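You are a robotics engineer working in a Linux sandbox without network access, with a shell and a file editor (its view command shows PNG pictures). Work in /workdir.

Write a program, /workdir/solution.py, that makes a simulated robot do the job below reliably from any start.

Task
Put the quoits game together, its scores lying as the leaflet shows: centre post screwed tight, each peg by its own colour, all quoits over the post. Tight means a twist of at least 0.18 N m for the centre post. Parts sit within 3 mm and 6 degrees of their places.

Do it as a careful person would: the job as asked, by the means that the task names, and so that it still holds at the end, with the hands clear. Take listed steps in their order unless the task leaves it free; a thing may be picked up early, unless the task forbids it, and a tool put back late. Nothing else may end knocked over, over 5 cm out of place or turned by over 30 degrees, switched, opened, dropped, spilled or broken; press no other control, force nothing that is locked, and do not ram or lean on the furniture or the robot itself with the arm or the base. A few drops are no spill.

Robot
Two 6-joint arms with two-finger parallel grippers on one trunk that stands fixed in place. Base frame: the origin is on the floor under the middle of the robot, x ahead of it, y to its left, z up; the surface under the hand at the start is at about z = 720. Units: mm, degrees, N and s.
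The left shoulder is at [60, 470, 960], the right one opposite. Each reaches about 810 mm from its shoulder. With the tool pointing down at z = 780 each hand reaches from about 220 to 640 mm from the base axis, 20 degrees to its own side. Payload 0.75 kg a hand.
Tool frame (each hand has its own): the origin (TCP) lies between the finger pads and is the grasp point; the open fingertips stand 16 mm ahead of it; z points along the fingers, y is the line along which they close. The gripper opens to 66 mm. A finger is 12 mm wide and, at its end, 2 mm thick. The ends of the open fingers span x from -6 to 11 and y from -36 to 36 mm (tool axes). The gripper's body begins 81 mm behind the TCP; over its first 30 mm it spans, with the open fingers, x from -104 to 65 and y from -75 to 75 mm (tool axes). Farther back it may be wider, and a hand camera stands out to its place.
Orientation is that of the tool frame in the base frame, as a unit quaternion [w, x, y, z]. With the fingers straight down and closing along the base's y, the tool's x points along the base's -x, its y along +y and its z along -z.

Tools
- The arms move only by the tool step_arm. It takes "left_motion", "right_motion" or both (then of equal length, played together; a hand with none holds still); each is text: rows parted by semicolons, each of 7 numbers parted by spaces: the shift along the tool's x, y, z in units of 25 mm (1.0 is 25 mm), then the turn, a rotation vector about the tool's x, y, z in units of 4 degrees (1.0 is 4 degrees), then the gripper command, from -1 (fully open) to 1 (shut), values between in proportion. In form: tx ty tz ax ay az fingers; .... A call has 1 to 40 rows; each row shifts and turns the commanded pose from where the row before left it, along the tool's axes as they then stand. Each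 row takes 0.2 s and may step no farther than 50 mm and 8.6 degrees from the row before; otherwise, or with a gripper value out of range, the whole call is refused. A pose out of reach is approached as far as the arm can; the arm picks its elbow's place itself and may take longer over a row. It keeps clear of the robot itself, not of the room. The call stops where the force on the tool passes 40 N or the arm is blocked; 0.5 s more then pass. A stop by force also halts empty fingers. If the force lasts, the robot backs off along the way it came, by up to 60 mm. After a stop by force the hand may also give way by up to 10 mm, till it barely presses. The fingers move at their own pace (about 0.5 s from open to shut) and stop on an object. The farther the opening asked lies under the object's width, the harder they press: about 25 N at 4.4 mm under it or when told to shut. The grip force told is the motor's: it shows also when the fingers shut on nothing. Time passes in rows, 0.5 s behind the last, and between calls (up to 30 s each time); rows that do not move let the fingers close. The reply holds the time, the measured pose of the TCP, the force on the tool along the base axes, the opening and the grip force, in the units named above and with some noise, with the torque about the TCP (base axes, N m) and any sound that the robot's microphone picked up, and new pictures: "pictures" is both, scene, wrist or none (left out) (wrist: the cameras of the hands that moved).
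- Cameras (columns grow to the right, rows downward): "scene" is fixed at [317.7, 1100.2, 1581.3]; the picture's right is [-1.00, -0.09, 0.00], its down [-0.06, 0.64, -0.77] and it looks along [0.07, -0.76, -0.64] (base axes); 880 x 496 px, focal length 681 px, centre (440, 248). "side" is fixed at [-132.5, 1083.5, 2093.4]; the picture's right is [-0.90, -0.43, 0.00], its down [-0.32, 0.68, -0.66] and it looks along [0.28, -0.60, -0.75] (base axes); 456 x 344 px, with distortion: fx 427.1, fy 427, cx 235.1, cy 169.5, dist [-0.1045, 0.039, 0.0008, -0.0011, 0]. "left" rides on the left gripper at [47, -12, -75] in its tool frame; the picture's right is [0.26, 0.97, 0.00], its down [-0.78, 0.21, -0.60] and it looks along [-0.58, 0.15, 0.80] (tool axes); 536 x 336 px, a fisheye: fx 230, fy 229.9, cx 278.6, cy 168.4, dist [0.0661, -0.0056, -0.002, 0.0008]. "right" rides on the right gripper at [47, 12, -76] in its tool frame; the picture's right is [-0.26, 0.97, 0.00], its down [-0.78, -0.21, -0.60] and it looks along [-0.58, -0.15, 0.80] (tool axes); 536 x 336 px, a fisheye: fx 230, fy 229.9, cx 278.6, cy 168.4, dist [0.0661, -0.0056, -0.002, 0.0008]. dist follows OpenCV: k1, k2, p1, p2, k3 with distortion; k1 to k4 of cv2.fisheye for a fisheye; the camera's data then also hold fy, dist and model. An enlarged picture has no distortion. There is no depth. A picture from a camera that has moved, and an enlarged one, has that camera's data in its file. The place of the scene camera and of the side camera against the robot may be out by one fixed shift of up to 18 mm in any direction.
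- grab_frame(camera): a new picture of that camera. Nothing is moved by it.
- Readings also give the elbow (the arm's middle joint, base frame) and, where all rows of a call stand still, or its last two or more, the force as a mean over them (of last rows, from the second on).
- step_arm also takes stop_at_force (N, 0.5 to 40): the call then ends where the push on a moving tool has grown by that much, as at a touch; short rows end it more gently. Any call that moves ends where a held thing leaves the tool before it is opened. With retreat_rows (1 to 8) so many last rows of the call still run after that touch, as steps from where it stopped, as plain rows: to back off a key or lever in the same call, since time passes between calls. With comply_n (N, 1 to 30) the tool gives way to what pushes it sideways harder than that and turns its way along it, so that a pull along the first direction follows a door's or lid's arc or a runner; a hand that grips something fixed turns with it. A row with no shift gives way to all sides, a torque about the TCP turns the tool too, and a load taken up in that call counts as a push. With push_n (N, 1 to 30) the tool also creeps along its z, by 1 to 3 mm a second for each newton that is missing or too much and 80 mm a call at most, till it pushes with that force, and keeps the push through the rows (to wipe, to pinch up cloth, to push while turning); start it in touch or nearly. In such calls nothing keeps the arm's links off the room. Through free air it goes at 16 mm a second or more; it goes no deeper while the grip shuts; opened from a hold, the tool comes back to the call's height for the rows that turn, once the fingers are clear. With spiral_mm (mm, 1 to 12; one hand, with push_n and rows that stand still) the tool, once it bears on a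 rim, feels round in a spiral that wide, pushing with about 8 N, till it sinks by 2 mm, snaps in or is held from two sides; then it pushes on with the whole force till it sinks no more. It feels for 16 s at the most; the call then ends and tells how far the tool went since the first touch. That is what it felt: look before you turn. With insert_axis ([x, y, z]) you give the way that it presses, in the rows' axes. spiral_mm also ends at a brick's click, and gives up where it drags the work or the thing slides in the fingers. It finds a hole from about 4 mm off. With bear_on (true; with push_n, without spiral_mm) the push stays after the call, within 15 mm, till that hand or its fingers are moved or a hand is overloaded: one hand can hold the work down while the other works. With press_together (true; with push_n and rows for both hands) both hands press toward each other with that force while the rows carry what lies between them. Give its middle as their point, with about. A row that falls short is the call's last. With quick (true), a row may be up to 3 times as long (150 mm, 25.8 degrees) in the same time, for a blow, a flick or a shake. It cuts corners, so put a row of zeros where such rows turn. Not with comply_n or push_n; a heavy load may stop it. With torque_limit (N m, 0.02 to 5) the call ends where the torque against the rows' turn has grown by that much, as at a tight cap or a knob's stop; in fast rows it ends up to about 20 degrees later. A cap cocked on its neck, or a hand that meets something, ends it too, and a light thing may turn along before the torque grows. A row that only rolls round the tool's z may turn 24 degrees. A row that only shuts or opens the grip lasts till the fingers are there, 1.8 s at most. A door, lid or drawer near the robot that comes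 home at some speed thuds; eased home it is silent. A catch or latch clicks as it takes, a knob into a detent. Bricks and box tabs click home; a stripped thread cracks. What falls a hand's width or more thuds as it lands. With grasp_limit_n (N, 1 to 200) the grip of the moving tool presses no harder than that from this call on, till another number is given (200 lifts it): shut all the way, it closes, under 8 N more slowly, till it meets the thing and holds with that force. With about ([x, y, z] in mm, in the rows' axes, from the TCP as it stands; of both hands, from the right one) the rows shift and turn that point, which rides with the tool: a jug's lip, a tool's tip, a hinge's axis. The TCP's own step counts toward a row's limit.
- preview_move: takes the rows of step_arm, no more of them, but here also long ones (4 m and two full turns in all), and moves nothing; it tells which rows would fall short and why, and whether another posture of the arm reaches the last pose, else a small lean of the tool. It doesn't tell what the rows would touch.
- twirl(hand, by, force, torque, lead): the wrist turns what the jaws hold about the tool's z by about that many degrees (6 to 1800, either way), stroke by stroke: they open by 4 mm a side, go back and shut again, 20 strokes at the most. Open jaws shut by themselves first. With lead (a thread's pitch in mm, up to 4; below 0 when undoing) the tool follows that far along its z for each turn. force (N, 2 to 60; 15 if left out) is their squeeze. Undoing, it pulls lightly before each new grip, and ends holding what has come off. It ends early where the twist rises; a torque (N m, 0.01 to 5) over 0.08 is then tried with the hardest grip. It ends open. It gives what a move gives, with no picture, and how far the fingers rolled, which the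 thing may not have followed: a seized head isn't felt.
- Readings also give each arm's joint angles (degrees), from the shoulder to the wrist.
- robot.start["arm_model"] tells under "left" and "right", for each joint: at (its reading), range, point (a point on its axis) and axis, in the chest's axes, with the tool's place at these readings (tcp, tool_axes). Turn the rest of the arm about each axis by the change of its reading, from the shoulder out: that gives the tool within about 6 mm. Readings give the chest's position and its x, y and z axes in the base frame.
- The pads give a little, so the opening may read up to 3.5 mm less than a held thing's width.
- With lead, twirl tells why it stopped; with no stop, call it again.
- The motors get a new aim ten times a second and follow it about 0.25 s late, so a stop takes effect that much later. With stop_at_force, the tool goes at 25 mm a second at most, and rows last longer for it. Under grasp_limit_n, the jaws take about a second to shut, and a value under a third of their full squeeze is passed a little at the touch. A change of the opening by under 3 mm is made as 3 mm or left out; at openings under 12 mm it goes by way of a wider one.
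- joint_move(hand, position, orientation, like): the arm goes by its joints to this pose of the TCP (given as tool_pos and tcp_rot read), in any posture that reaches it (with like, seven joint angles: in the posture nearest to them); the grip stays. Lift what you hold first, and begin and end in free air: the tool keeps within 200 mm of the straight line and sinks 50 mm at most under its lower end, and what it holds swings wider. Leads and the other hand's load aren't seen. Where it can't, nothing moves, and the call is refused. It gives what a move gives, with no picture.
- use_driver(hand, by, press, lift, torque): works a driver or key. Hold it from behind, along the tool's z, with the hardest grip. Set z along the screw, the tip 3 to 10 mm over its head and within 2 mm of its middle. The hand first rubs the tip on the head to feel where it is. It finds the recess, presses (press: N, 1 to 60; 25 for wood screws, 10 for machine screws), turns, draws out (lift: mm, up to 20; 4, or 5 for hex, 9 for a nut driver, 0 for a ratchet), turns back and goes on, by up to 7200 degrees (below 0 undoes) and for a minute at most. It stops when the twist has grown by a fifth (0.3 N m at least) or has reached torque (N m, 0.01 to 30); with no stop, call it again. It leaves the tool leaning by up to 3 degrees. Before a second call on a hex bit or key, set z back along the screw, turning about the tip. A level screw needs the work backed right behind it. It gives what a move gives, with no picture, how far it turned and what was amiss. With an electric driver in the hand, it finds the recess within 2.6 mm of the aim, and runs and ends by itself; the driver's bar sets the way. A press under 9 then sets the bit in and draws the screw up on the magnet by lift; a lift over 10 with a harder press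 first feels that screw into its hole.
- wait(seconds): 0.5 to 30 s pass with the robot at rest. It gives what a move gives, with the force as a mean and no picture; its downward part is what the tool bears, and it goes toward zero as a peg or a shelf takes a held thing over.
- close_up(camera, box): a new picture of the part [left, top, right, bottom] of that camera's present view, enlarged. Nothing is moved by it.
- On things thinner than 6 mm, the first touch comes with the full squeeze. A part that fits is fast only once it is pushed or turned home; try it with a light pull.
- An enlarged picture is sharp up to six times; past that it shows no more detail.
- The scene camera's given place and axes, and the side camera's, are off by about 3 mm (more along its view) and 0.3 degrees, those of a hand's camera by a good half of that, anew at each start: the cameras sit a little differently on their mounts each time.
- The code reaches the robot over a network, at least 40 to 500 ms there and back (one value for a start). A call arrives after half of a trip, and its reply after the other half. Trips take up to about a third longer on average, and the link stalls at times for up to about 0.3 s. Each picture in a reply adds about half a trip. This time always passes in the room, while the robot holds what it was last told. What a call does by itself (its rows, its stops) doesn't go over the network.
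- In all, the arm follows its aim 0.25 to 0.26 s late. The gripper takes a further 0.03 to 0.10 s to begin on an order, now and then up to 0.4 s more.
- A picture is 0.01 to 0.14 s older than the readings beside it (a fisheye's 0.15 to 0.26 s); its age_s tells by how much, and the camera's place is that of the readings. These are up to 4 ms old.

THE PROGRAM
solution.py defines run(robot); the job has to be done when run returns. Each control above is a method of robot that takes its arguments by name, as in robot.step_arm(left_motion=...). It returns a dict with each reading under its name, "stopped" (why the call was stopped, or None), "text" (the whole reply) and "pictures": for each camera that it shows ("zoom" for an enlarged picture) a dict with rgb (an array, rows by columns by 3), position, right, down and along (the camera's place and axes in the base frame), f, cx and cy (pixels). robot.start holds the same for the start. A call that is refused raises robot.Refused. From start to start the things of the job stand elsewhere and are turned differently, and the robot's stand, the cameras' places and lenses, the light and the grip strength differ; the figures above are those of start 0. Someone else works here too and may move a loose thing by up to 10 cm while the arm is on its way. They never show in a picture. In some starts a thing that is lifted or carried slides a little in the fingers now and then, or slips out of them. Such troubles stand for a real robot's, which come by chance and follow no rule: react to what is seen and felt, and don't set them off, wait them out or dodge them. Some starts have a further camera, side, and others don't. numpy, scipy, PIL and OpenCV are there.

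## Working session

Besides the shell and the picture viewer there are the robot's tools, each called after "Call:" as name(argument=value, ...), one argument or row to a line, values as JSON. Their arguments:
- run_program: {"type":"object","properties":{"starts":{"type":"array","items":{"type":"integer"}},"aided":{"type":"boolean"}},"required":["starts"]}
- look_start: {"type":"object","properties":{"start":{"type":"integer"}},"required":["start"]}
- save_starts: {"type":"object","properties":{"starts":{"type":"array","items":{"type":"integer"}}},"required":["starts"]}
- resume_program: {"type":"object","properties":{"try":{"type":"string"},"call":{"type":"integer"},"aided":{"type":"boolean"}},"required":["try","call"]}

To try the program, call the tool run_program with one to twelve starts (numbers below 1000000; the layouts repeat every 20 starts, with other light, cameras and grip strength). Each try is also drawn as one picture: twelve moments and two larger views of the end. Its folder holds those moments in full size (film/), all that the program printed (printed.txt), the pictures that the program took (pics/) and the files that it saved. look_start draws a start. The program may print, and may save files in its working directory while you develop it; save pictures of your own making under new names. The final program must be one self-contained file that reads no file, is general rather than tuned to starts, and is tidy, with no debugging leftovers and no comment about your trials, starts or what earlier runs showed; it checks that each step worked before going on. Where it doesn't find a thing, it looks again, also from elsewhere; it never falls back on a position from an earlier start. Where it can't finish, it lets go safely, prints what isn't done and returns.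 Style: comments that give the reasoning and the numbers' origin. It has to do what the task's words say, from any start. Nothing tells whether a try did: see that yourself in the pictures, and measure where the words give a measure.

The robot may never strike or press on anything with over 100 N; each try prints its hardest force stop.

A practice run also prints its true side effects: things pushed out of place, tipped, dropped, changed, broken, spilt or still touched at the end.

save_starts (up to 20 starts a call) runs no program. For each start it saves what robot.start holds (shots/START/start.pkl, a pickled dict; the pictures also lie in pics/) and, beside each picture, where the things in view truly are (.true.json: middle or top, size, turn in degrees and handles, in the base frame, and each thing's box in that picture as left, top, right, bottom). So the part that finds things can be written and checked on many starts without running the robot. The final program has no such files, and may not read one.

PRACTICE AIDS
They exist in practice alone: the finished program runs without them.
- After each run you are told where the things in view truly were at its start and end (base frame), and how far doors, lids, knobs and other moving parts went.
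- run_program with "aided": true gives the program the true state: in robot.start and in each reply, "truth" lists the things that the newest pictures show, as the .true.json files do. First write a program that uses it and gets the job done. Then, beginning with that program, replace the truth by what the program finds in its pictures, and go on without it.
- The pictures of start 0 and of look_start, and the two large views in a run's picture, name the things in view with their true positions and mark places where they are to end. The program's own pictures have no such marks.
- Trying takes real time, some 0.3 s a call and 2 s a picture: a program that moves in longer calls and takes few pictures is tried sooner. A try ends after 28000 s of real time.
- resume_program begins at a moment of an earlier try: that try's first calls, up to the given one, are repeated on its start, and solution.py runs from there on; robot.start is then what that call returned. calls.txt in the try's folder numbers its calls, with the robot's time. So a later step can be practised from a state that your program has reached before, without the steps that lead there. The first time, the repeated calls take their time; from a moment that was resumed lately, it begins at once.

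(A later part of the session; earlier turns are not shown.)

```bash
cd /workdir; wc -l parts/*.py src/*.py; cat parts/p1_geometry.py parts/p2_shapes.py
```

```text
   152 parts/p1_geometry.py
   233 parts/p2_shapes.py
   202 parts/p3_vision.py
   397 parts/p4_world.py
   255 parts/p5_arm.py
   210 parts/p6_plan.py
   252 parts/p7_hands.py
   213 parts/p8_job.py
    16 src/cam.py
     9 src/core.py
     6 src/crop.py
   113 src/dev.py
    14 src/dv.py
     9 src/ed.py
    42 src/exp_tilt.py
    29 src/kin.py
    22 src/mkck.py
    13 src/mont.py
    37 src/mot.py
     7 src/replay.py
    11 src/sol_dev.py
    15 src/t_calls.py
    13 src/t_cls.py
    16 src/t_fing.py
    68 src/t_fing2.py
    25 src/t_map.py
    43 src/t_plan.py
    30 src/t_prof.py
    13 src/t_roll.py
    40 src/t_stiff.py
    26 src/t_sv.py
     8 src/t_truth.py
    36 src/t_world.py
    78 src/vis0.py
  2653 total
import collections
import contextlib
import functools
import itertools

import cv2
import numpy as np
from scipy.spatial import ConvexHull
from scipy.spatial.transform import Rotation

# ---------------------------------------------------------------------------------------------
# Poses and arm kinematics. Poses are 4 x 4 matrices, lengths are mm and angles degrees.
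# ---------------------------------------------------------------------------------------------

UP = np.array([0.0, 0.0, 1.0])


def rot(vector):
    return cv2.Rodrigues(np.radians(np.asarray(vector, float)))[0]


def rotvec(R):
    """Rotation vector of R. The short formula loses its axis near a half turn."""
    v = np.array([R[2, 1] - R[1, 2], R[0, 2] - R[2, 0], R[1, 0] - R[0, 1]]) / 2
    sine, cosine = np.linalg.norm(v), (np.trace(R) - 1) / 2
    if cosine < -0.9:
        return Rotation.from_matrix(R).as_rotvec(degrees=True)
    return np.degrees(v * (np.arctan2(sine, cosine) / sine if sine > 1e-9 else 1.0))


def rx(angle):
    return rot((angle, 0, 0))


def ry(angle):
    return rot((0, angle, 0))


def rz(angle):
    return rot((0, 0, angle))


def pose(R=np.eye(3), p=(0, 0, 0)):
    T = np.eye(4)
    T[:3, :3], T[:3, 3] = R, p
    return T


def shift(x=0.0, y=0.0, z=0.0):
    return pose(p=(x, y, z))


def inv(T):
    return pose(T[:3, :3].T, -T[:3, :3].T @ T[:3, 3])


def apply(T, points):
    return np.asarray(points) @ T[:3, :3].T + T[:3, 3]


def twist(six):
    return pose(rot(six[3:]), six[:3])


def untwist(T):
    return np.concatenate([T[:3, 3], rotvec(T[:3, :3])])


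def adjoint(T):
    """Carries a twist from the frame T into the frame in which T is given."""
    R = T[:3, :3]
    return np.block([[R, np.radians(np.cross(T[:3, 3], R.T).T)], [0 * R, R]])


def unit(v):
    return v / (np.linalg.norm(v, axis=-1, keepdims=True) + 1e-12)


def distance(A, B):
    return np.linalg.norm(A[:3, 3] - B[:3, 3])


def heading(v):
    return np.degrees(np.arctan2(v[1], v[0]))


def wrap(angle):
    return (angle + 180) % 360 - 180


def angle_between(a, b):
    return np.degrees(np.arccos(np.clip(unit(a) @ unit(b), -1, 1)))


def turn_onto(a, b):
    """The least rotation that takes direction a to direction b."""
    return rot(unit(np.cross(a, b)) * angle_between(a, b))


def looking_down(yaw, lean=0.0, cant=0.0):
    """Tool axes with the fingers down and the hand camera looking toward yaw. The fingers lean
    toward yaw by lean, and sideways (about the tool's x) by cant."""
    return rz(yaw) @ ry(-lean) @ np.diag([-1.0, 1.0, -1.0]) @ rx(cant)


class Kinematics:
    """Closed form for one arm: waist, shoulder, elbow and a spherical wrist, elbow up."""

    TOOL_IN_LINK = np.array([[0, 0, 1], [0, 1, 0], [-1, 0, 0.0]])

    def __init__(self, model, chest):
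        points, at = np.array(model["point"]), model["at"]
        upper = points[3] - points[1]
        self.shoulder = points[1] + chest
        self.side = np.sign(model["axis"][0][2])  # the left arm's waist and rolls count backward
        self.upper = np.linalg.norm(upper)
        self.fore = np.linalg.norm(points[5] - points[3])
        self.hand = np.linalg.norm(model["tcp"] - points[5])
        forward = rz(self.side * at[0])[:, 0]
        self.crank = np.degrees(np.arctan2(upper @ forward, upper[2])) - at[1]
        self.low, self.high = np.delete(model["range"], 2, axis=0).T  # the third joint is a dummy
        self.stretch = self.upper + self.fore

    def forward(self, q):
        waist = rz(self.side * q[0])
        fore = waist @ ry(q[1] + q[2] - 90)
        hand = fore @ rx(self.side * q[3]) @ ry(q[4]) @ rx(self.side * q[5])
        p = (self.shoulder + waist @ ry(q[1] + self.crank)[:, 2] * self.upper
             + fore[:, 0] * self.fore + hand[:, 0] * self.hand)
        return pose(hand @ self.TOOL_IN_LINK, p)

    def wrist(self, T):
        """The wrist's centre, from the shoulder."""
        return T[:3, 3] - self.hand * T[:3, 2] - self.shoulder

    def inverse(self, T, spare=0.1):
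        """Joint angles for T. A wrist beyond the arm's stretch less spare is drawn in to that."""
        w = self.wrist(T)
        d = min(np.linalg.norm(w), self.stretch - spare)
        a, b = self.upper, self.fore
        azimuth = heading(w)
        rise = np.degrees(np.arctan2(np.hypot(w[0], w[1]), w[2])
                          - np.arccos(np.clip((a * a + d * d - b * b) / (2 * a * d), -1, 1)))
        bend = np.degrees(np.arccos(np.clip((d * d - a * a - b * b) / (2 * a * b), -1, 1)))
        M = (rz(azimuth) @ ry(rise + bend - 90)).T @ T[:3, :3] @ self.TOOL_IN_LINK.T
        roll, pitch, spin = np.degrees([np.arctan2(M[1, 0], -M[2, 0]),
                                        np.arccos(np.clip(M[0, 0], -1, 1)),
                                        np.arctan2(M[0, 1], M[0, 2])])
        return np.array([self.side * azimuth, rise - self.crank, bend + self.crank,
                         self.side * roll, pitch, self.side * spin])


# ---------------------------------------------------------------------------------------------
# Shapes of the kit and of the gripper, measured in enlarged pictures.
# ---------------------------------------------------------------------------------------------

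BAR_HALF, BAR_WIDTH, BAR_HEIGHT = 140.0, 44.0, 24.0
NOTCH_HALF = 22.6        # the half-lap joint leaves 0.6 mm a side
STUD_TOP = 38.0          # over the table; the stud is an M8 bolt
STUD_PITCH = 1.25
HOLE_AT, HOLE_RADIUS = 118.0, 7.5
LABEL_FROM, LABEL_TO = 66.0, 106.0
POST_RADIUS, POST_LENGTH = 13.0, 103.0
PEG_RADIUS, PEG_LENGTH, TENON_RADIUS, TENON_LENGTH = 10.0, 86.0, 7.1, 17.0
RING_RADIUS, ROPE_RADIUS = 34.0, 7.0
RACK_HALF, RACK_FLOOR = 105.0, 9.0  # the rack's holes end that far over the table
LEAFLET_HALF, LEAFLET_DEPTH, LEAFLET_HEIGHT = 210.0, 193.0, 265.0
FINGERTIP = 16.0         # ahead of the TCP
PAD = np.array([2.5, 0.0, 8.0])  # middle of the part of the fingers that bears, in the tool frame
FULL_OPENING = 66.0
COLOURS = ("red", "blue", "green", "yellow")

# What lies on the inner side of an edge: a colour, or a step in brightness.
KINDS = ("table", "paper", "wood", "post") + COLOURS + ("lighter", "darker")
NO_EDGE = -1


class Shape:
    """Edge samples to match with pictures, and convex solids for hiding and for clearance.

    A sample lies between two faces. It is an outline where just one of them faces the camera,
    and a crease or a printed mark where both do; each case has its own kind or none."""

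    def __init__(self):
        self.rows, self.solids, self.cloud = [], [], np.zeros((0, 3))
        self.marks = []      # (colour, point) for patches by which the thing is first found
        self.round = False   # the same at any turn about its z
        self.girth = BAR_WIDTH  # how far apart the fingers stand when they hold it
        self.roughness = 0.3  # mm by which its real outline may stray from the model's

    def add(self, points, along, normal1, normal2, inward, outline=None, crease=None, twin=(0, 0, 0)):
        """twin leads to a parallel edge that blurs into this one when the two are seen close."""
        kinds = [KINDS.index(k) if k else NO_EDGE for k in (outline, crease)]
        columns = (points, along, normal1, normal2, inward, twin, kinds)
        self.rows.append(np.hstack([np.broadcast_to(c, (len(points), np.shape(c)[-1])) for c in columns]))

    def line(self, a, b, *faces, step=4.0, **kinds):
        a, b = np.array(a, float), np.array(b, float)
        length = np.linalg.norm(b - a)
        s = np.linspace(1.5, length - 1.5, max(2, int(length / step)))  # corners are rounded by blur
        self.add(a + s[:, None] * unit(b - a), unit(b - a), *faces, **kinds)

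    def hole(self, x, radius):
        a = np.linspace(0, 2 * np.pi, int(2.6 * radius), endpoint=False)
        out = np.column_stack([np.cos(a), np.sin(a), 0 * a])
        self.add(out * radius + (x, 0, BAR_HEIGHT), np.cross(UP, out), UP, UP, -out, crease="darker")

    def revolve(self, profile, kind, sides=48):
        """A surface of revolution about z; profile is (r, z) points with the solid on their left."""
        profile, half, self.round = np.array(profile, float), np.pi / sides, True
        self.marks.append((kind, UP * (profile[:, 1].min() + profile[:, 1].max()) / 2))

        def ring(r, z, turn=0.0):
            a = np.arange(sides) * 2 * half + turn
            return np.column_stack([r * np.cos(a), r * np.sin(a), np.full(sides, z)])

        steps = np.diff(profile, axis=0)
        normals = unit(steps[:, ::-1] * (1, -1))
        for i, (step, normal) in enumerate(zip(steps, normals)):
            count = max(1, round(np.linalg.norm(step) / 3))
            for s in (np.arange(count) + 0.5) / count:
                self.add(ring(*profile[i] + s * step), unit(ring(*step)), ring(*normal, -half),
                         ring(*normal, half), -ring(*normal), outline=kind)
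            if i:
                self.add(ring(*profile[i], half), np.cross(UP, ring(1, 0, half)), ring(*normals[i - 1], half),
                         ring(*normal, half), -unit(ring(*normals[i - 1] + normal, half)), outline=kind)

    def solid(self, corners, spacing=12.0):
        """Adds the convex hull of the corners, and points on its faces at about that spacing."""
        corners = np.array(corners, float)
        hull = ConvexHull(corners)
        self.solids.append(np.unique(hull.equations.round(6), axis=0))
        points = []
        for a, b, c in corners[hull.simplices]:
            n = int(max(np.linalg.norm(d) for d in (a - b, b - c, c - a)) * 2 / spacing) + 1
            i, j = np.array([(i, j) for i in range(n + 1) for j in range(n + 1 - i)]).T / n
            points.append(a + i[:, None] * (b - a) + j[:, None] * (c - a))
        points = np.vstack(points)
        points = points[np.unique(np.floor(points / spacing), axis=0, return_index=True)[1]]
        self.cloud = np.vstack([self.cloud, corners, points])

    def box(self, xs, ys, zs, **options):
        self.solid(list(itertools.product(xs, ys, zs)), **options)

    def drum(self, radius, z0, z1):
        a = np.arange(12) * np.pi / 6
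        r = radius * 1.02  # a twelve-sided prism that straddles the circle
        self.solid([(r * np.cos(t), r * np.sin(t), z) for t in a for z in (z0, z1)])

    def done(self):
        self.samples = np.vstack(self.rows) if self.rows else np.zeros((0, 20))
        self.middle = (self.cloud.min(0) + self.cloud.max(0)) / 2
        self.size = np.linalg.norm(self.cloud - self.middle, axis=1).max()
        return self

    def edges(self, eye):
        """The edges seen from eye: points, tangents, inward directions, twins and kinds."""
        s = self.samples
        view = eye - s[:, :3]
        front1, front2 = (s[:, 6:9] * view).sum(1) > 0, (s[:, 9:12] * view).sum(1) > 0
        steep = (s[:, 6:9] * unit(view)).sum(1) > 0.3  # seen flatter, marks run into each other
        kinds = np.select([front1 != front2, front2 & steep], [s[:, 18], s[:, 19]], NO_EDGE).astype(int)
        keep = kinds != NO_EDGE
        s, view = s[keep], view[keep]
        across = unit(np.cross(s[:, 3:6], view))
        across *= np.where((across * s[:, 12:15]).sum(1) < 0, -1, 1)[:, None]
        return s[:, :3], s[:, 3:6], across, s[:, 15:18] * front2[keep, None], kinds[keep]


def plank(shape, half, top_spans, foot_spans):
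    """Outline of a wooden plank lying on z = 0, its long edges only within the given spans."""
    y, z = BAR_WIDTH / 2, BAR_HEIGHT
    for sign in (-1, 1):
        side, end = np.array([0.0, sign, 0]), np.array([sign, 0.0, 0])
        tops = [((a, sign * y), (b, sign * y), side) for a, b in top_spans]
        feet = [((a, sign * y), (b, sign * y), side) for a, b in foot_spans]
        tip = [((sign * half, -y), (sign * half, y), end)]
        for a, b, face in tops + tip:
            shape.line((*a, z), (*b, z), UP, face, -face, outline="wood", crease="lighter", twin=-z * UP)
        for a, b, face in feet + tip:
            shape.line((*a, 0), (*b, 0), -UP, face, UP, outline="wood", twin=z * UP)


def bar_shape(lower, colours):
    """A cross bar along x, with colours[0] on its -x arm. The lower one is notched from above."""
    shape, y, z = Shape(), BAR_WIDTH / 2, BAR_HEIGHT
    inner = [(-LABEL_FROM, -NOTCH_HALF), (NOTCH_HALF, LABEL_FROM)] if lower else [(-LABEL_FROM, LABEL_FROM)]
    arms = [(-BAR_HALF, -NOTCH_HALF), (NOTCH_HALF, BAR_HALF)]
    # Beside a label only 2 mm of wood show, too little for a clean edge.
    plank(shape, BAR_HALF, inner + [(-BAR_HALF, -LABEL_TO), (LABEL_TO, BAR_HALF)], arms)
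    for sign, colour, arm in zip((-1, 1), colours, arms):
        out = np.array([sign, 0.0, 0])
        shape.hole(sign * HOLE_AT, HOLE_RADIUS)
        for x, inward in ((LABEL_FROM, out), (LABEL_TO, -out)):
            shape.line((sign * x, 2 - y, z), (sign * x, y - 2, z), UP, UP, inward, crease=colour, step=2.5)
        shape.box(arm, (-y, y), (0, z))
        shape.marks.append((colour, out * (LABEL_FROM + LABEL_TO) / 2 + z * UP))
    if lower:
        shape.box((-NOTCH_HALF, NOTCH_HALF), (-y, y), (0, z / 2))
        shape.drum(4, z / 2, STUD_TOP)
    else:
        shape.box((-NOTCH_HALF, NOTCH_HALF), (-y, y), (z / 2, z))
        shape.hole(0, 4.8)
    return shape.done()


def rack_shape():
    shape, span = Shape(), [(-RACK_HALF, RACK_HALF)]
    plank(shape, RACK_HALF, span, span)
    shape.box(span[0], (-BAR_WIDTH / 2, BAR_WIDTH / 2), (0, BAR_HEIGHT))
    return shape.done()


def post_shape():
    """z runs from the flat end, which has the nut, to the dome."""
    shape = Shape()
    shape.revolve([(0, 0), (POST_RADIUS, 0), (POST_RADIUS, 89.3), (10.6, 98.3), (5, POST_LENGTH), (0, POST_LENGTH)], "post")
    shape.drum(POST_RADIUS, 0, POST_LENGTH)
    shape.girth = 2 * POST_RADIUS
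    return shape.done()


def peg_shape(colour):
    """z runs from the tenon's end to the dome."""
    shape = Shape()
    shape.revolve([(0, TENON_LENGTH), (PEG_RADIUS, TENON_LENGTH), (PEG_RADIUS, 74.5), (8.3, 81.2), (3.7, 85.2),
                   (0, PEG_LENGTH)], colour)
    shape.drum(PEG_RADIUS, TENON_LENGTH, PEG_LENGTH)
    shape.drum(TENON_RADIUS, 0, TENON_LENGTH)
    shape.girth = 2 * PEG_RADIUS
    return shape.done()


def ring_shape():
    """A quoit about z, centred. The twisted strands show a mean outline 0.6 mm within their crests."""
    shape, a, r = Shape(), np.radians(np.arange(0, 391, 30)), ROPE_RADIUS - 0.6
    shape.revolve(list(zip(RING_RADIUS + r * np.cos(a), r * np.sin(a))), "wood")
    shape.drum(RING_RADIUS + ROPE_RADIUS, -ROPE_RADIUS, ROPE_RADIUS)
    shape.marks.append(("table", 0 * UP))
    shape.roughness = 1.0
    shape.girth = 41.0  # it is held from within: the 54 mm hole less both fingers' ends
    return shape.done()


def leaflet_shape():
    """The origin is the middle of the sheet's lower edge; the sheet leans back along +x."""
    shape, top = Shape(), np.array([LEAFLET_DEPTH, 0, LEAFLET_HEIGHT])
    face, side = unit(np.cross(top, (0, 1, 0))), np.array([0.0, LEAFLET_HALF, 0])
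    shape.line(-side, side, face, face, top, crease="paper", step=8)
    for end in (-side, side):
        shape.line(end, end + 0.5 * top, face, face, -end, crease="paper", step=8)
    shape.solid([end + p for end in (-side, side) for p in (0 * top, top, top * (1, 0, 0))], spacing=60)
    return shape.done()


# A finger is a wedge. At its tip and then per mm back from it: its -x side, its +x side, and its
# inner and outer faces (counted outward from half the opening).
FINGER_AT_TIP = np.array([-1.8, 7.8, 0.0, 2.8])
FINGER_SLOPES = np.array([-0.35, 0.21, 0.10, 0.41])


@functools.lru_cache(maxsize=None)
def gripper_shape(opening):
    """The gripper in its tool frame. Only the finger ends have edges: they locate the camera."""
    shape = Shape()
    for sign in (-1, 1):
        def corners(back):
            x0, x1, inner, outer = FINGER_AT_TIP + back * FINGER_SLOPES
            return np.array([(x, sign * (opening / 2 + y), FINGERTIP - back) for x in (x0, x1) for y in (inner, outer)])

        tip, mid, out = corners(0), corners(30), np.array([0.0, sign, 0])
        facing = np.array([1.0, 0, -1])  # toward the camera
        shape.line(tip[3], corners(22)[3], facing, facing, (-1, -sign, 0), crease="darker", step=1.5)
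        shape.line(tip[0], tip[2], facing, facing, out - UP, crease="darker", step=1.2)
        shape.line(tip[0], mid[0], facing, facing, out + (1, 0, 0), crease="darker", step=1.5)
        shape.solid(np.vstack([tip, corners(62)]), spacing=8)
        root = [(6, -46), (30, -46), (46, -66), (46, -81), (6, -81)]
        shape.solid([(x, sign * (opening / 2 + y), z) for x in (-24, 25) for y, z in root])
    shape.box((-38, 34), (-76, 76), (-115, -81), spacing=14)     # rails
    shape.box((30, 65), (-24, 24), (-90, -63), spacing=14)       # hand camera, on either side
    shape.box((-115, -38), (-24, 24), (-147, -88), spacing=20)   # bracket opposite the camera
    shape.box((-36, 36), (-36, 36), (-235, -115), spacing=24)    # wrist
    return shape.done()
```

```bash
cd /workdir; cat parts/p5_arm.py; cat src/core.py src/sol_dev.py src/ed.py
```

```text
# ---------------------------------------------------------------------------------------------
# One arm: moving it to true poses, gripping, and looking with its camera.
# ---------------------------------------------------------------------------------------------

class Setback(Exception):
    """A step did not go as planned; look again and start it anew."""


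class Arm:
    PLATFORM_X, PLATFORM_Z = 174.0, 824.0  # front edge and top of the plate that the arms stand on
    COLUMN = 125.0                         # the controller keeps this far from the arm's own base
    # Each joint is a spring with friction; both were read off its lag behind the command.
    STIFFNESS = np.array([0.75, 4.6, 4.0, 0.18, 0.65, 0.18])  # N m for each degree
    FRICTION = np.array([0.3, 0.55, 0.35, 0.2, 0.1, 0.25])    # degrees by which it trails

    def __init__(self, robot, world, hand):
        start = robot.start
        self.robot, self.world, self.hand = robot, world, hand
        self.kinematics = Kinematics(start["arm_model"][hand], np.array(start["chest position"]))
        self.command = self.read_pose(start)
        self.sag = np.zeros(6)         # commanded less read joint angles, were there no friction
        self.opening = self.width = FULL_OPENING  # as ordered, and as read
        self.grip = None               # the hold that the fingers have, or were last told to take
        self.tint, self.parked = Picture.TABLE_TINT, False
        self.mount = inv(self.command) @ camera_pose(start["pictures"][hand])
        self.tool = Tool(world.kalman, self.kinematics, self.command)
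        self.camera = Frame(world.kalman, self.tool, self.mount, (2.5, 2.5, 2.5, 0.2, 0.2, 0.2))
        self.fingers = Frame(world.kalman, self.tool, np.eye(4), np.zeros(6))

    def read_pose(self, reply):
        return pose(Rotation.from_quat(np.roll(reply[self.hand + "_tcp_rot"], -1)).as_matrix(),
                    reply[self.hand + "_tool_pos"])

    @property
    def pose(self):
        return self.tool.pose

    @property
    def held(self):
        return next((thing for thing in self.world.kit if thing.parent is self.tool), None)

    def holds(self, thing):
        """The pads give, so the opening reads up to 3.5 mm less than the thing is wide."""
        return -5.5 < self.width - thing.shape.girth < 3

    # Looking

    def find_fingers(self, data):
        """The camera sits a few mm off its nominal mount; the fingertips in its picture tell how."""
        picture = Picture(data)
        picture.classify(self.tint)
        M, J = self.fingers.seen_from(self.camera)
        fit = picture.fit(gripper_shape(round(self.width)), M, J @ self.world.kalman.P @ J.T + 0.01 * np.eye(6),
                          lambda points, _: np.ones(len(points), bool), (9, 4, 2, 2))
        return fit.quality > 0.7 and self.world.absorb(self.fingers, self.camera, fit)

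    def look(self, data=None):
        data = data or self.robot.grab_frame(camera=self.hand)["pictures"][self.hand]
        self.tool.moved(camera_pose(data) @ inv(self.mount))
        picture = Picture(data)
        picture.mask(inv(self.camera.local), gripper_shape(round(self.width)).solids[:4])
        self.tint = picture.classify(self.tint)
        view = View(picture, self.camera, self.world.things)
        self.world.take_in(view)
        return view

    # Calls to the robot

    def note(self, reply):
        self.reply, self.width, self.parked = reply, reply[self.hand + "_width"], False
        self.tool.moved(self.read_pose(reply))
        return reply

    def play(self, path, **options):
        """Runs commanded joint angles as rows. Returns why the robot stopped early, or None."""
        grip = 1 - 2 * self.opening / FULL_OPENING
        for first in range(0, len(path), 40):
            poses = [self.command] + [self.kinematics.forward(q) for q in path[first:first + 40]]
            rows = [(*untwist(inv(A) @ B) / np.repeat([25, 4], 3), grip) for A, B in zip(poses, poses[1:])]
            motion = "; ".join(" ".join("%.6f" % v for v in row) for row in rows)
            try:
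                reply = self.note(self.robot.step_arm(**{self.hand + "_motion": motion}, **options))
            except self.robot.Refused as why:
                raise Setback("a move was refused: %s" % why) from None
            # After a stop the controller starts anew from where the tool is.
            self.command = self.read_pose(reply) if reply["stopped"] else poses[-1]
            if reply["stopped"]:
                return reply["stopped"]
        return None

    def run(self, path):
        """A move through free air. The joints that moved in its last rows show their sag."""
        stopped = self.play(path)
        if stopped:
            raise Setback("the %s arm stopped: %s" % (self.hand, stopped))
        if self.held and not self.holds(self.held):
            raise Setback("the %s slipped out" % self.held.name)
        went = path[-1] - path[max(0, len(path) - 6)]
        sag = self.aim - self.tool.q - np.sign(went) * self.FRICTION
        self.sag = np.where(abs(went) > 2 * self.FRICTION + 0.3, sag, np.clip(self.sag, *(self.aim - self.tool.q + np.outer((-1, 1), self.FRICTION))))

    @property
    def aim(self):
        return self.kinematics.inverse(self.command)

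    def set_fingers(self, opening):
        self.opening = opening
        self.play([self.aim] * 4)

    def release(self):
        self.set_fingers(self.grip.opening)
        self.grip = None

    # Paths, as lists of true joint angles

    def joints(self, T):
        return self.kinematics.inverse(T, spare=4.0)

    @staticmethod
    def rows(A, B, stride):
        """Rows needed from A to B: stride mm each, and turns well within the 8.6 degrees allowed."""
        return max(distance(A, B) / stride, np.linalg.norm(rotvec(A[:3, :3].T @ B[:3, :3])) / 7)

    def line(self, A, B, stride):
        n, move = int(self.rows(A, B, stride)) + 1, untwist(inv(A) @ B)
        return [self.joints(A @ twist(move * k / n)) for k in range(1, n + 1)]

    def arc(self, a, b, stride):
        """Straight in joint space, which keeps off the joints' limits."""
        poses = [self.kinematics.forward(q) for q in np.linspace(a, b, 9)]
        n = int(8 * max(self.rows(A, B, stride) for A, B in zip(poses, poses[1:]))) + 1
        return list(np.linspace(a, b, n + 1)[1:])

    def commands(self, path, way=0.0):
        """What to command for true joint angles, with each joint going that way (-1 to 1)."""
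        return [q - self.tool.error + self.sag + way * self.FRICTION for q in path]

    def cloud(self, opening, load=None):
        """Points on the gripper and on its load (a thing and its pose), in the tool frame."""
        points = gripper_shape(round(opening)).cloud
        return np.vstack([points, apply(load[1], load[0].shape.cloud)]) if load else points

    def in_range(self, T, reserve=8.0):
        return 170 < np.linalg.norm(self.kinematics.wrist(T)) < self.kinematics.stretch - reserve

    def reaches(self, T, opening, reserve=8.0):
        """Can the arm take this pose, with some mm and degrees in reserve for corrections?"""
        k = self.kinematics
        if not self.in_range(T, reserve):
            return False
        q = k.inverse(T)
        read = q - self.tool.error
        spare = reserve * np.array([1, 0.3, 1, 1, 1, 1])  # a degree at the shoulder is 10 mm at the tool
        if (read < k.low + spare).any() or (read > k.high - spare).any() or read[4] < 15:  # a straight wrist is singular
            return False
        return self.off_body(q, self.cloud(opening)) > reserve / 2

    def off_body(self, q, points):
        """Clearance of points of the tool frame from the robot itself, both truly and by the
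        readings, which the controller goes by."""
        points = np.vstack([apply(self.kinematics.forward(q - error), points) for error in (0, self.tool.error)])
        return min(np.maximum(points[:, 0] - self.PLATFORM_X, points[:, 2] - self.PLATFORM_Z).min(),
                   np.linalg.norm((points - self.kinematics.shoulder)[:, :2], axis=1).min() - self.COLUMN)

    def room(self, path, points):
        """Least clearance along a path, from the things, the table and the robot itself."""
        least, table = 60.0, self.world.table.pose[2, 3]
        for q in path:
            read = q - self.tool.error
            if (read < self.kinematics.low).any() or (read > self.kinematics.high).any():
                return -1.0
            there = apply(self.kinematics.forward(q), points)
            least = min(least, there[:, 2].min() - table, self.world.clearance(there, [self.held]), self.off_body(q, points))
        return least

    def travel(self, goal, opening=None):
        """Goes up, across and down to the goal, as low as leaves 25 mm of room on the way across."""
        held, start = self.held, self.pose
        points = self.cloud(max(self.width, opening or 0), held and (held, held.local))
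        routes = []
        for height in (0, 840, 880, 920, 960, 1000, 1050):
            A, B = (shift(z=max(0, height - T[2, 3])) @ T for T in (start, goal))
            rise, fall = self.line(start, A, 20), self.line(B, goal, 20)
            a, b = self.joints(A), self.joints(B)
            # The TCP goes straight, or else the arm folds in on the way to get round the leaflet.
            straight = [self.joints(pose(self.kinematics.forward(a + s * (b - a))[:3, :3], (A + s * (B - A))[:3, 3]))
                        for s in (1 / 3, 2 / 3)]
            for via in (straight, [], [(a + b) / 2 + (0, -25, 30, 0, 0, 0)]):
                corners = [a, *via, b]
                across = [q for one, other in zip(corners, corners[1:]) for q in self.arc(one, other, 32)]
                room = self.room([a] + across, points)
                routes.append((room, rise, across, fall))
                if room > 25:
                    break
            if room > 25:
                break
        room, rise, across, fall = max(routes, key=lambda route: route[0])
        if room < 5:
            raise Setback("no clear way for the %s arm" % self.hand)
        opening = self.opening if opening is None else opening
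        if opening != self.opening:
            self.run(self.commands(rise))
            self.opening, rise = opening, []
        # A repeated row at each corner lets the arm, which trails by a row, get there.
        self.run(self.commands(rise + rise[-1:] + across + across[-1:] + fall + fall[-1:]))

    def error(self, goal, point):
        """How far the tool is from the goal: mm at a point of the tool frame, and degrees."""
        T = self.pose
        return apply(goal, point) - apply(T, point), rotvec(goal[:3, :3] @ T[:3, :3].T)

    def settle(self, goal, point, tolerance):
        """Brings the tool to goal(), looking anew each time. Every joint arrives going the way it
        will go in the descent that follows, so that its friction is already taken up. The joints
        stick and slip by about 0.1 degree, so the approach is repeated, with the mean sag so far,
        till one lands well."""
        sags = []
        for attempt in range(9):
            T = goal()
            offset, turn = self.error(T, point)
            allowed = tolerance * (1 + attempt / 8)
            if sags and np.linalg.norm(offset * (1, 1, 0.3)) < allowed and np.linalg.norm(turn) < 0.3 + allowed / 2:
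                break
            if np.linalg.norm(offset) > 30 or np.linalg.norm(turn) > 12:
                raise Setback("the target is no longer under the hand")
            way = np.where(self.joints(shift(z=-20) @ T) > self.joints(T) - 0.01, 1.0, -1.0)
            aim, back = self.commands([self.joints(T)], way)[0], way * (2 * self.FRICTION + 0.9)
            self.run(self.arc(self.aim, aim - back, 20) + [aim - back * (k / 6) ** 2 for k in range(6, -1, -1)] + [aim])
            sags.append(aim - self.tool.q - way * self.FRICTION)
            self.sag = np.mean(sags, axis=0)
            self.look()

    def slide(self, goals, stride=8.0):
        """Short straight moves through the goals. A joint that hardly has to turn is left at ease."""
        commands = []
        for A, B in zip([self.pose] + goals, goals):
            path = self.line(A, B, stride)
            commands += self.commands(path + path[-1:], np.clip((path[-1] - self.joints(A)) / 0.4, -1, 1))
        self.run(commands)

    def lift(self, height, stride=10.0):
        self.slide([shift(z=height) @ self.pose], stride)

    def press(self, force, point):
        """Leans straight down on a point of the tool frame: each joint is commanded as far ahead
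        of where it stands as it gives under that force. No force takes the load off again."""
        heights = [apply(self.kinematics.forward(self.tool.q + self.tool.error + 0.01 * e), point)[2] for e in np.eye(6)]
        levers = (apply(self.pose, point)[2] - np.array(heights)) / np.radians(0.01) / 1000
        self.play(list(np.linspace(self.aim, self.tool.q + self.sag + force * levers / self.STIFFNESS, 6)[1:]))
        self.tool.strained()

    def roll(self, angle, pace, **options):
        """Turns the last joint alone to that angle, pace degrees a row."""
        goal = np.append(self.aim[:5], angle)
        return self.play(list(np.linspace(self.aim, goal, int(abs(angle - self.aim[5]) / pace) + 2)[1:]) + [goal], **options)
import glob
for _f in sorted(glob.glob('/workdir/parts/p*.py')): exec(compile(open(_f).read(),_f,'exec'))
np.set_printoptions(precision=2,suppress=True,linewidth=200)
PAL=dict(table=(170,130,90),paper=(255,255,255),wood=(90,170,230),post=(20,60,130),red=(0,0,255),blue=(255,0,0),green=(0,170,0),yellow=(0,255,255))
def classimg(p):
    o=np.zeros(p.image.shape,'f4')
    for k,m in zip(KINDS,p.maps): o=o*(1-m[...,None])+m[...,None]*np.array(PAL[k])
    return (o*(0.25+0.75*p.clear[...,None])).astype('u1')
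def readT(r,h): return pose(Rotation.from_quat(np.roll(r[h+'_tcp_rot'],-1)).as_matrix(),r[h+'_tool_pos'])
import os; os.environ["OMP_NUM_THREADS"]=os.environ["OPENBLAS_NUM_THREADS"]="1"
import sys; sys.path.insert(0,"/workdir/src")
from dev import *
cv2.setNumThreads(1)
def run(robot):
    rob=Rec(robot)
    try: go(rob)
    finally: rob.save()
def go(rob):
    J=Job(rob); J.survey(); J.assemble(); J.finish()
    dbg('END',rob.n,rob.clock,[t.name for t in J.world.kit[1:] if not J.done(t)])
class F:
    def __init__(s,p): s.p='/workdir/parts/'+p+'.py'; s.s=open(s.p).read()
    def rep(s,a,b):
        assert s.s.count(a)==1,(s.s.count(a),a); s.s=s.s.replace(a,b); return s
    def cut(s,a,b,new):
        assert s.s.count(a)==1,(s.s.count(a),a); i=s.s.index(a); j=s.s.index(b,i) if b else len(s.s); s.s=s.s[:i]+new+s.s[j:]; return s
    def __enter__(s): return s
    def __exit__(s,e,*a):
        if e is None: open(s.p,'w').write(s.s)
```

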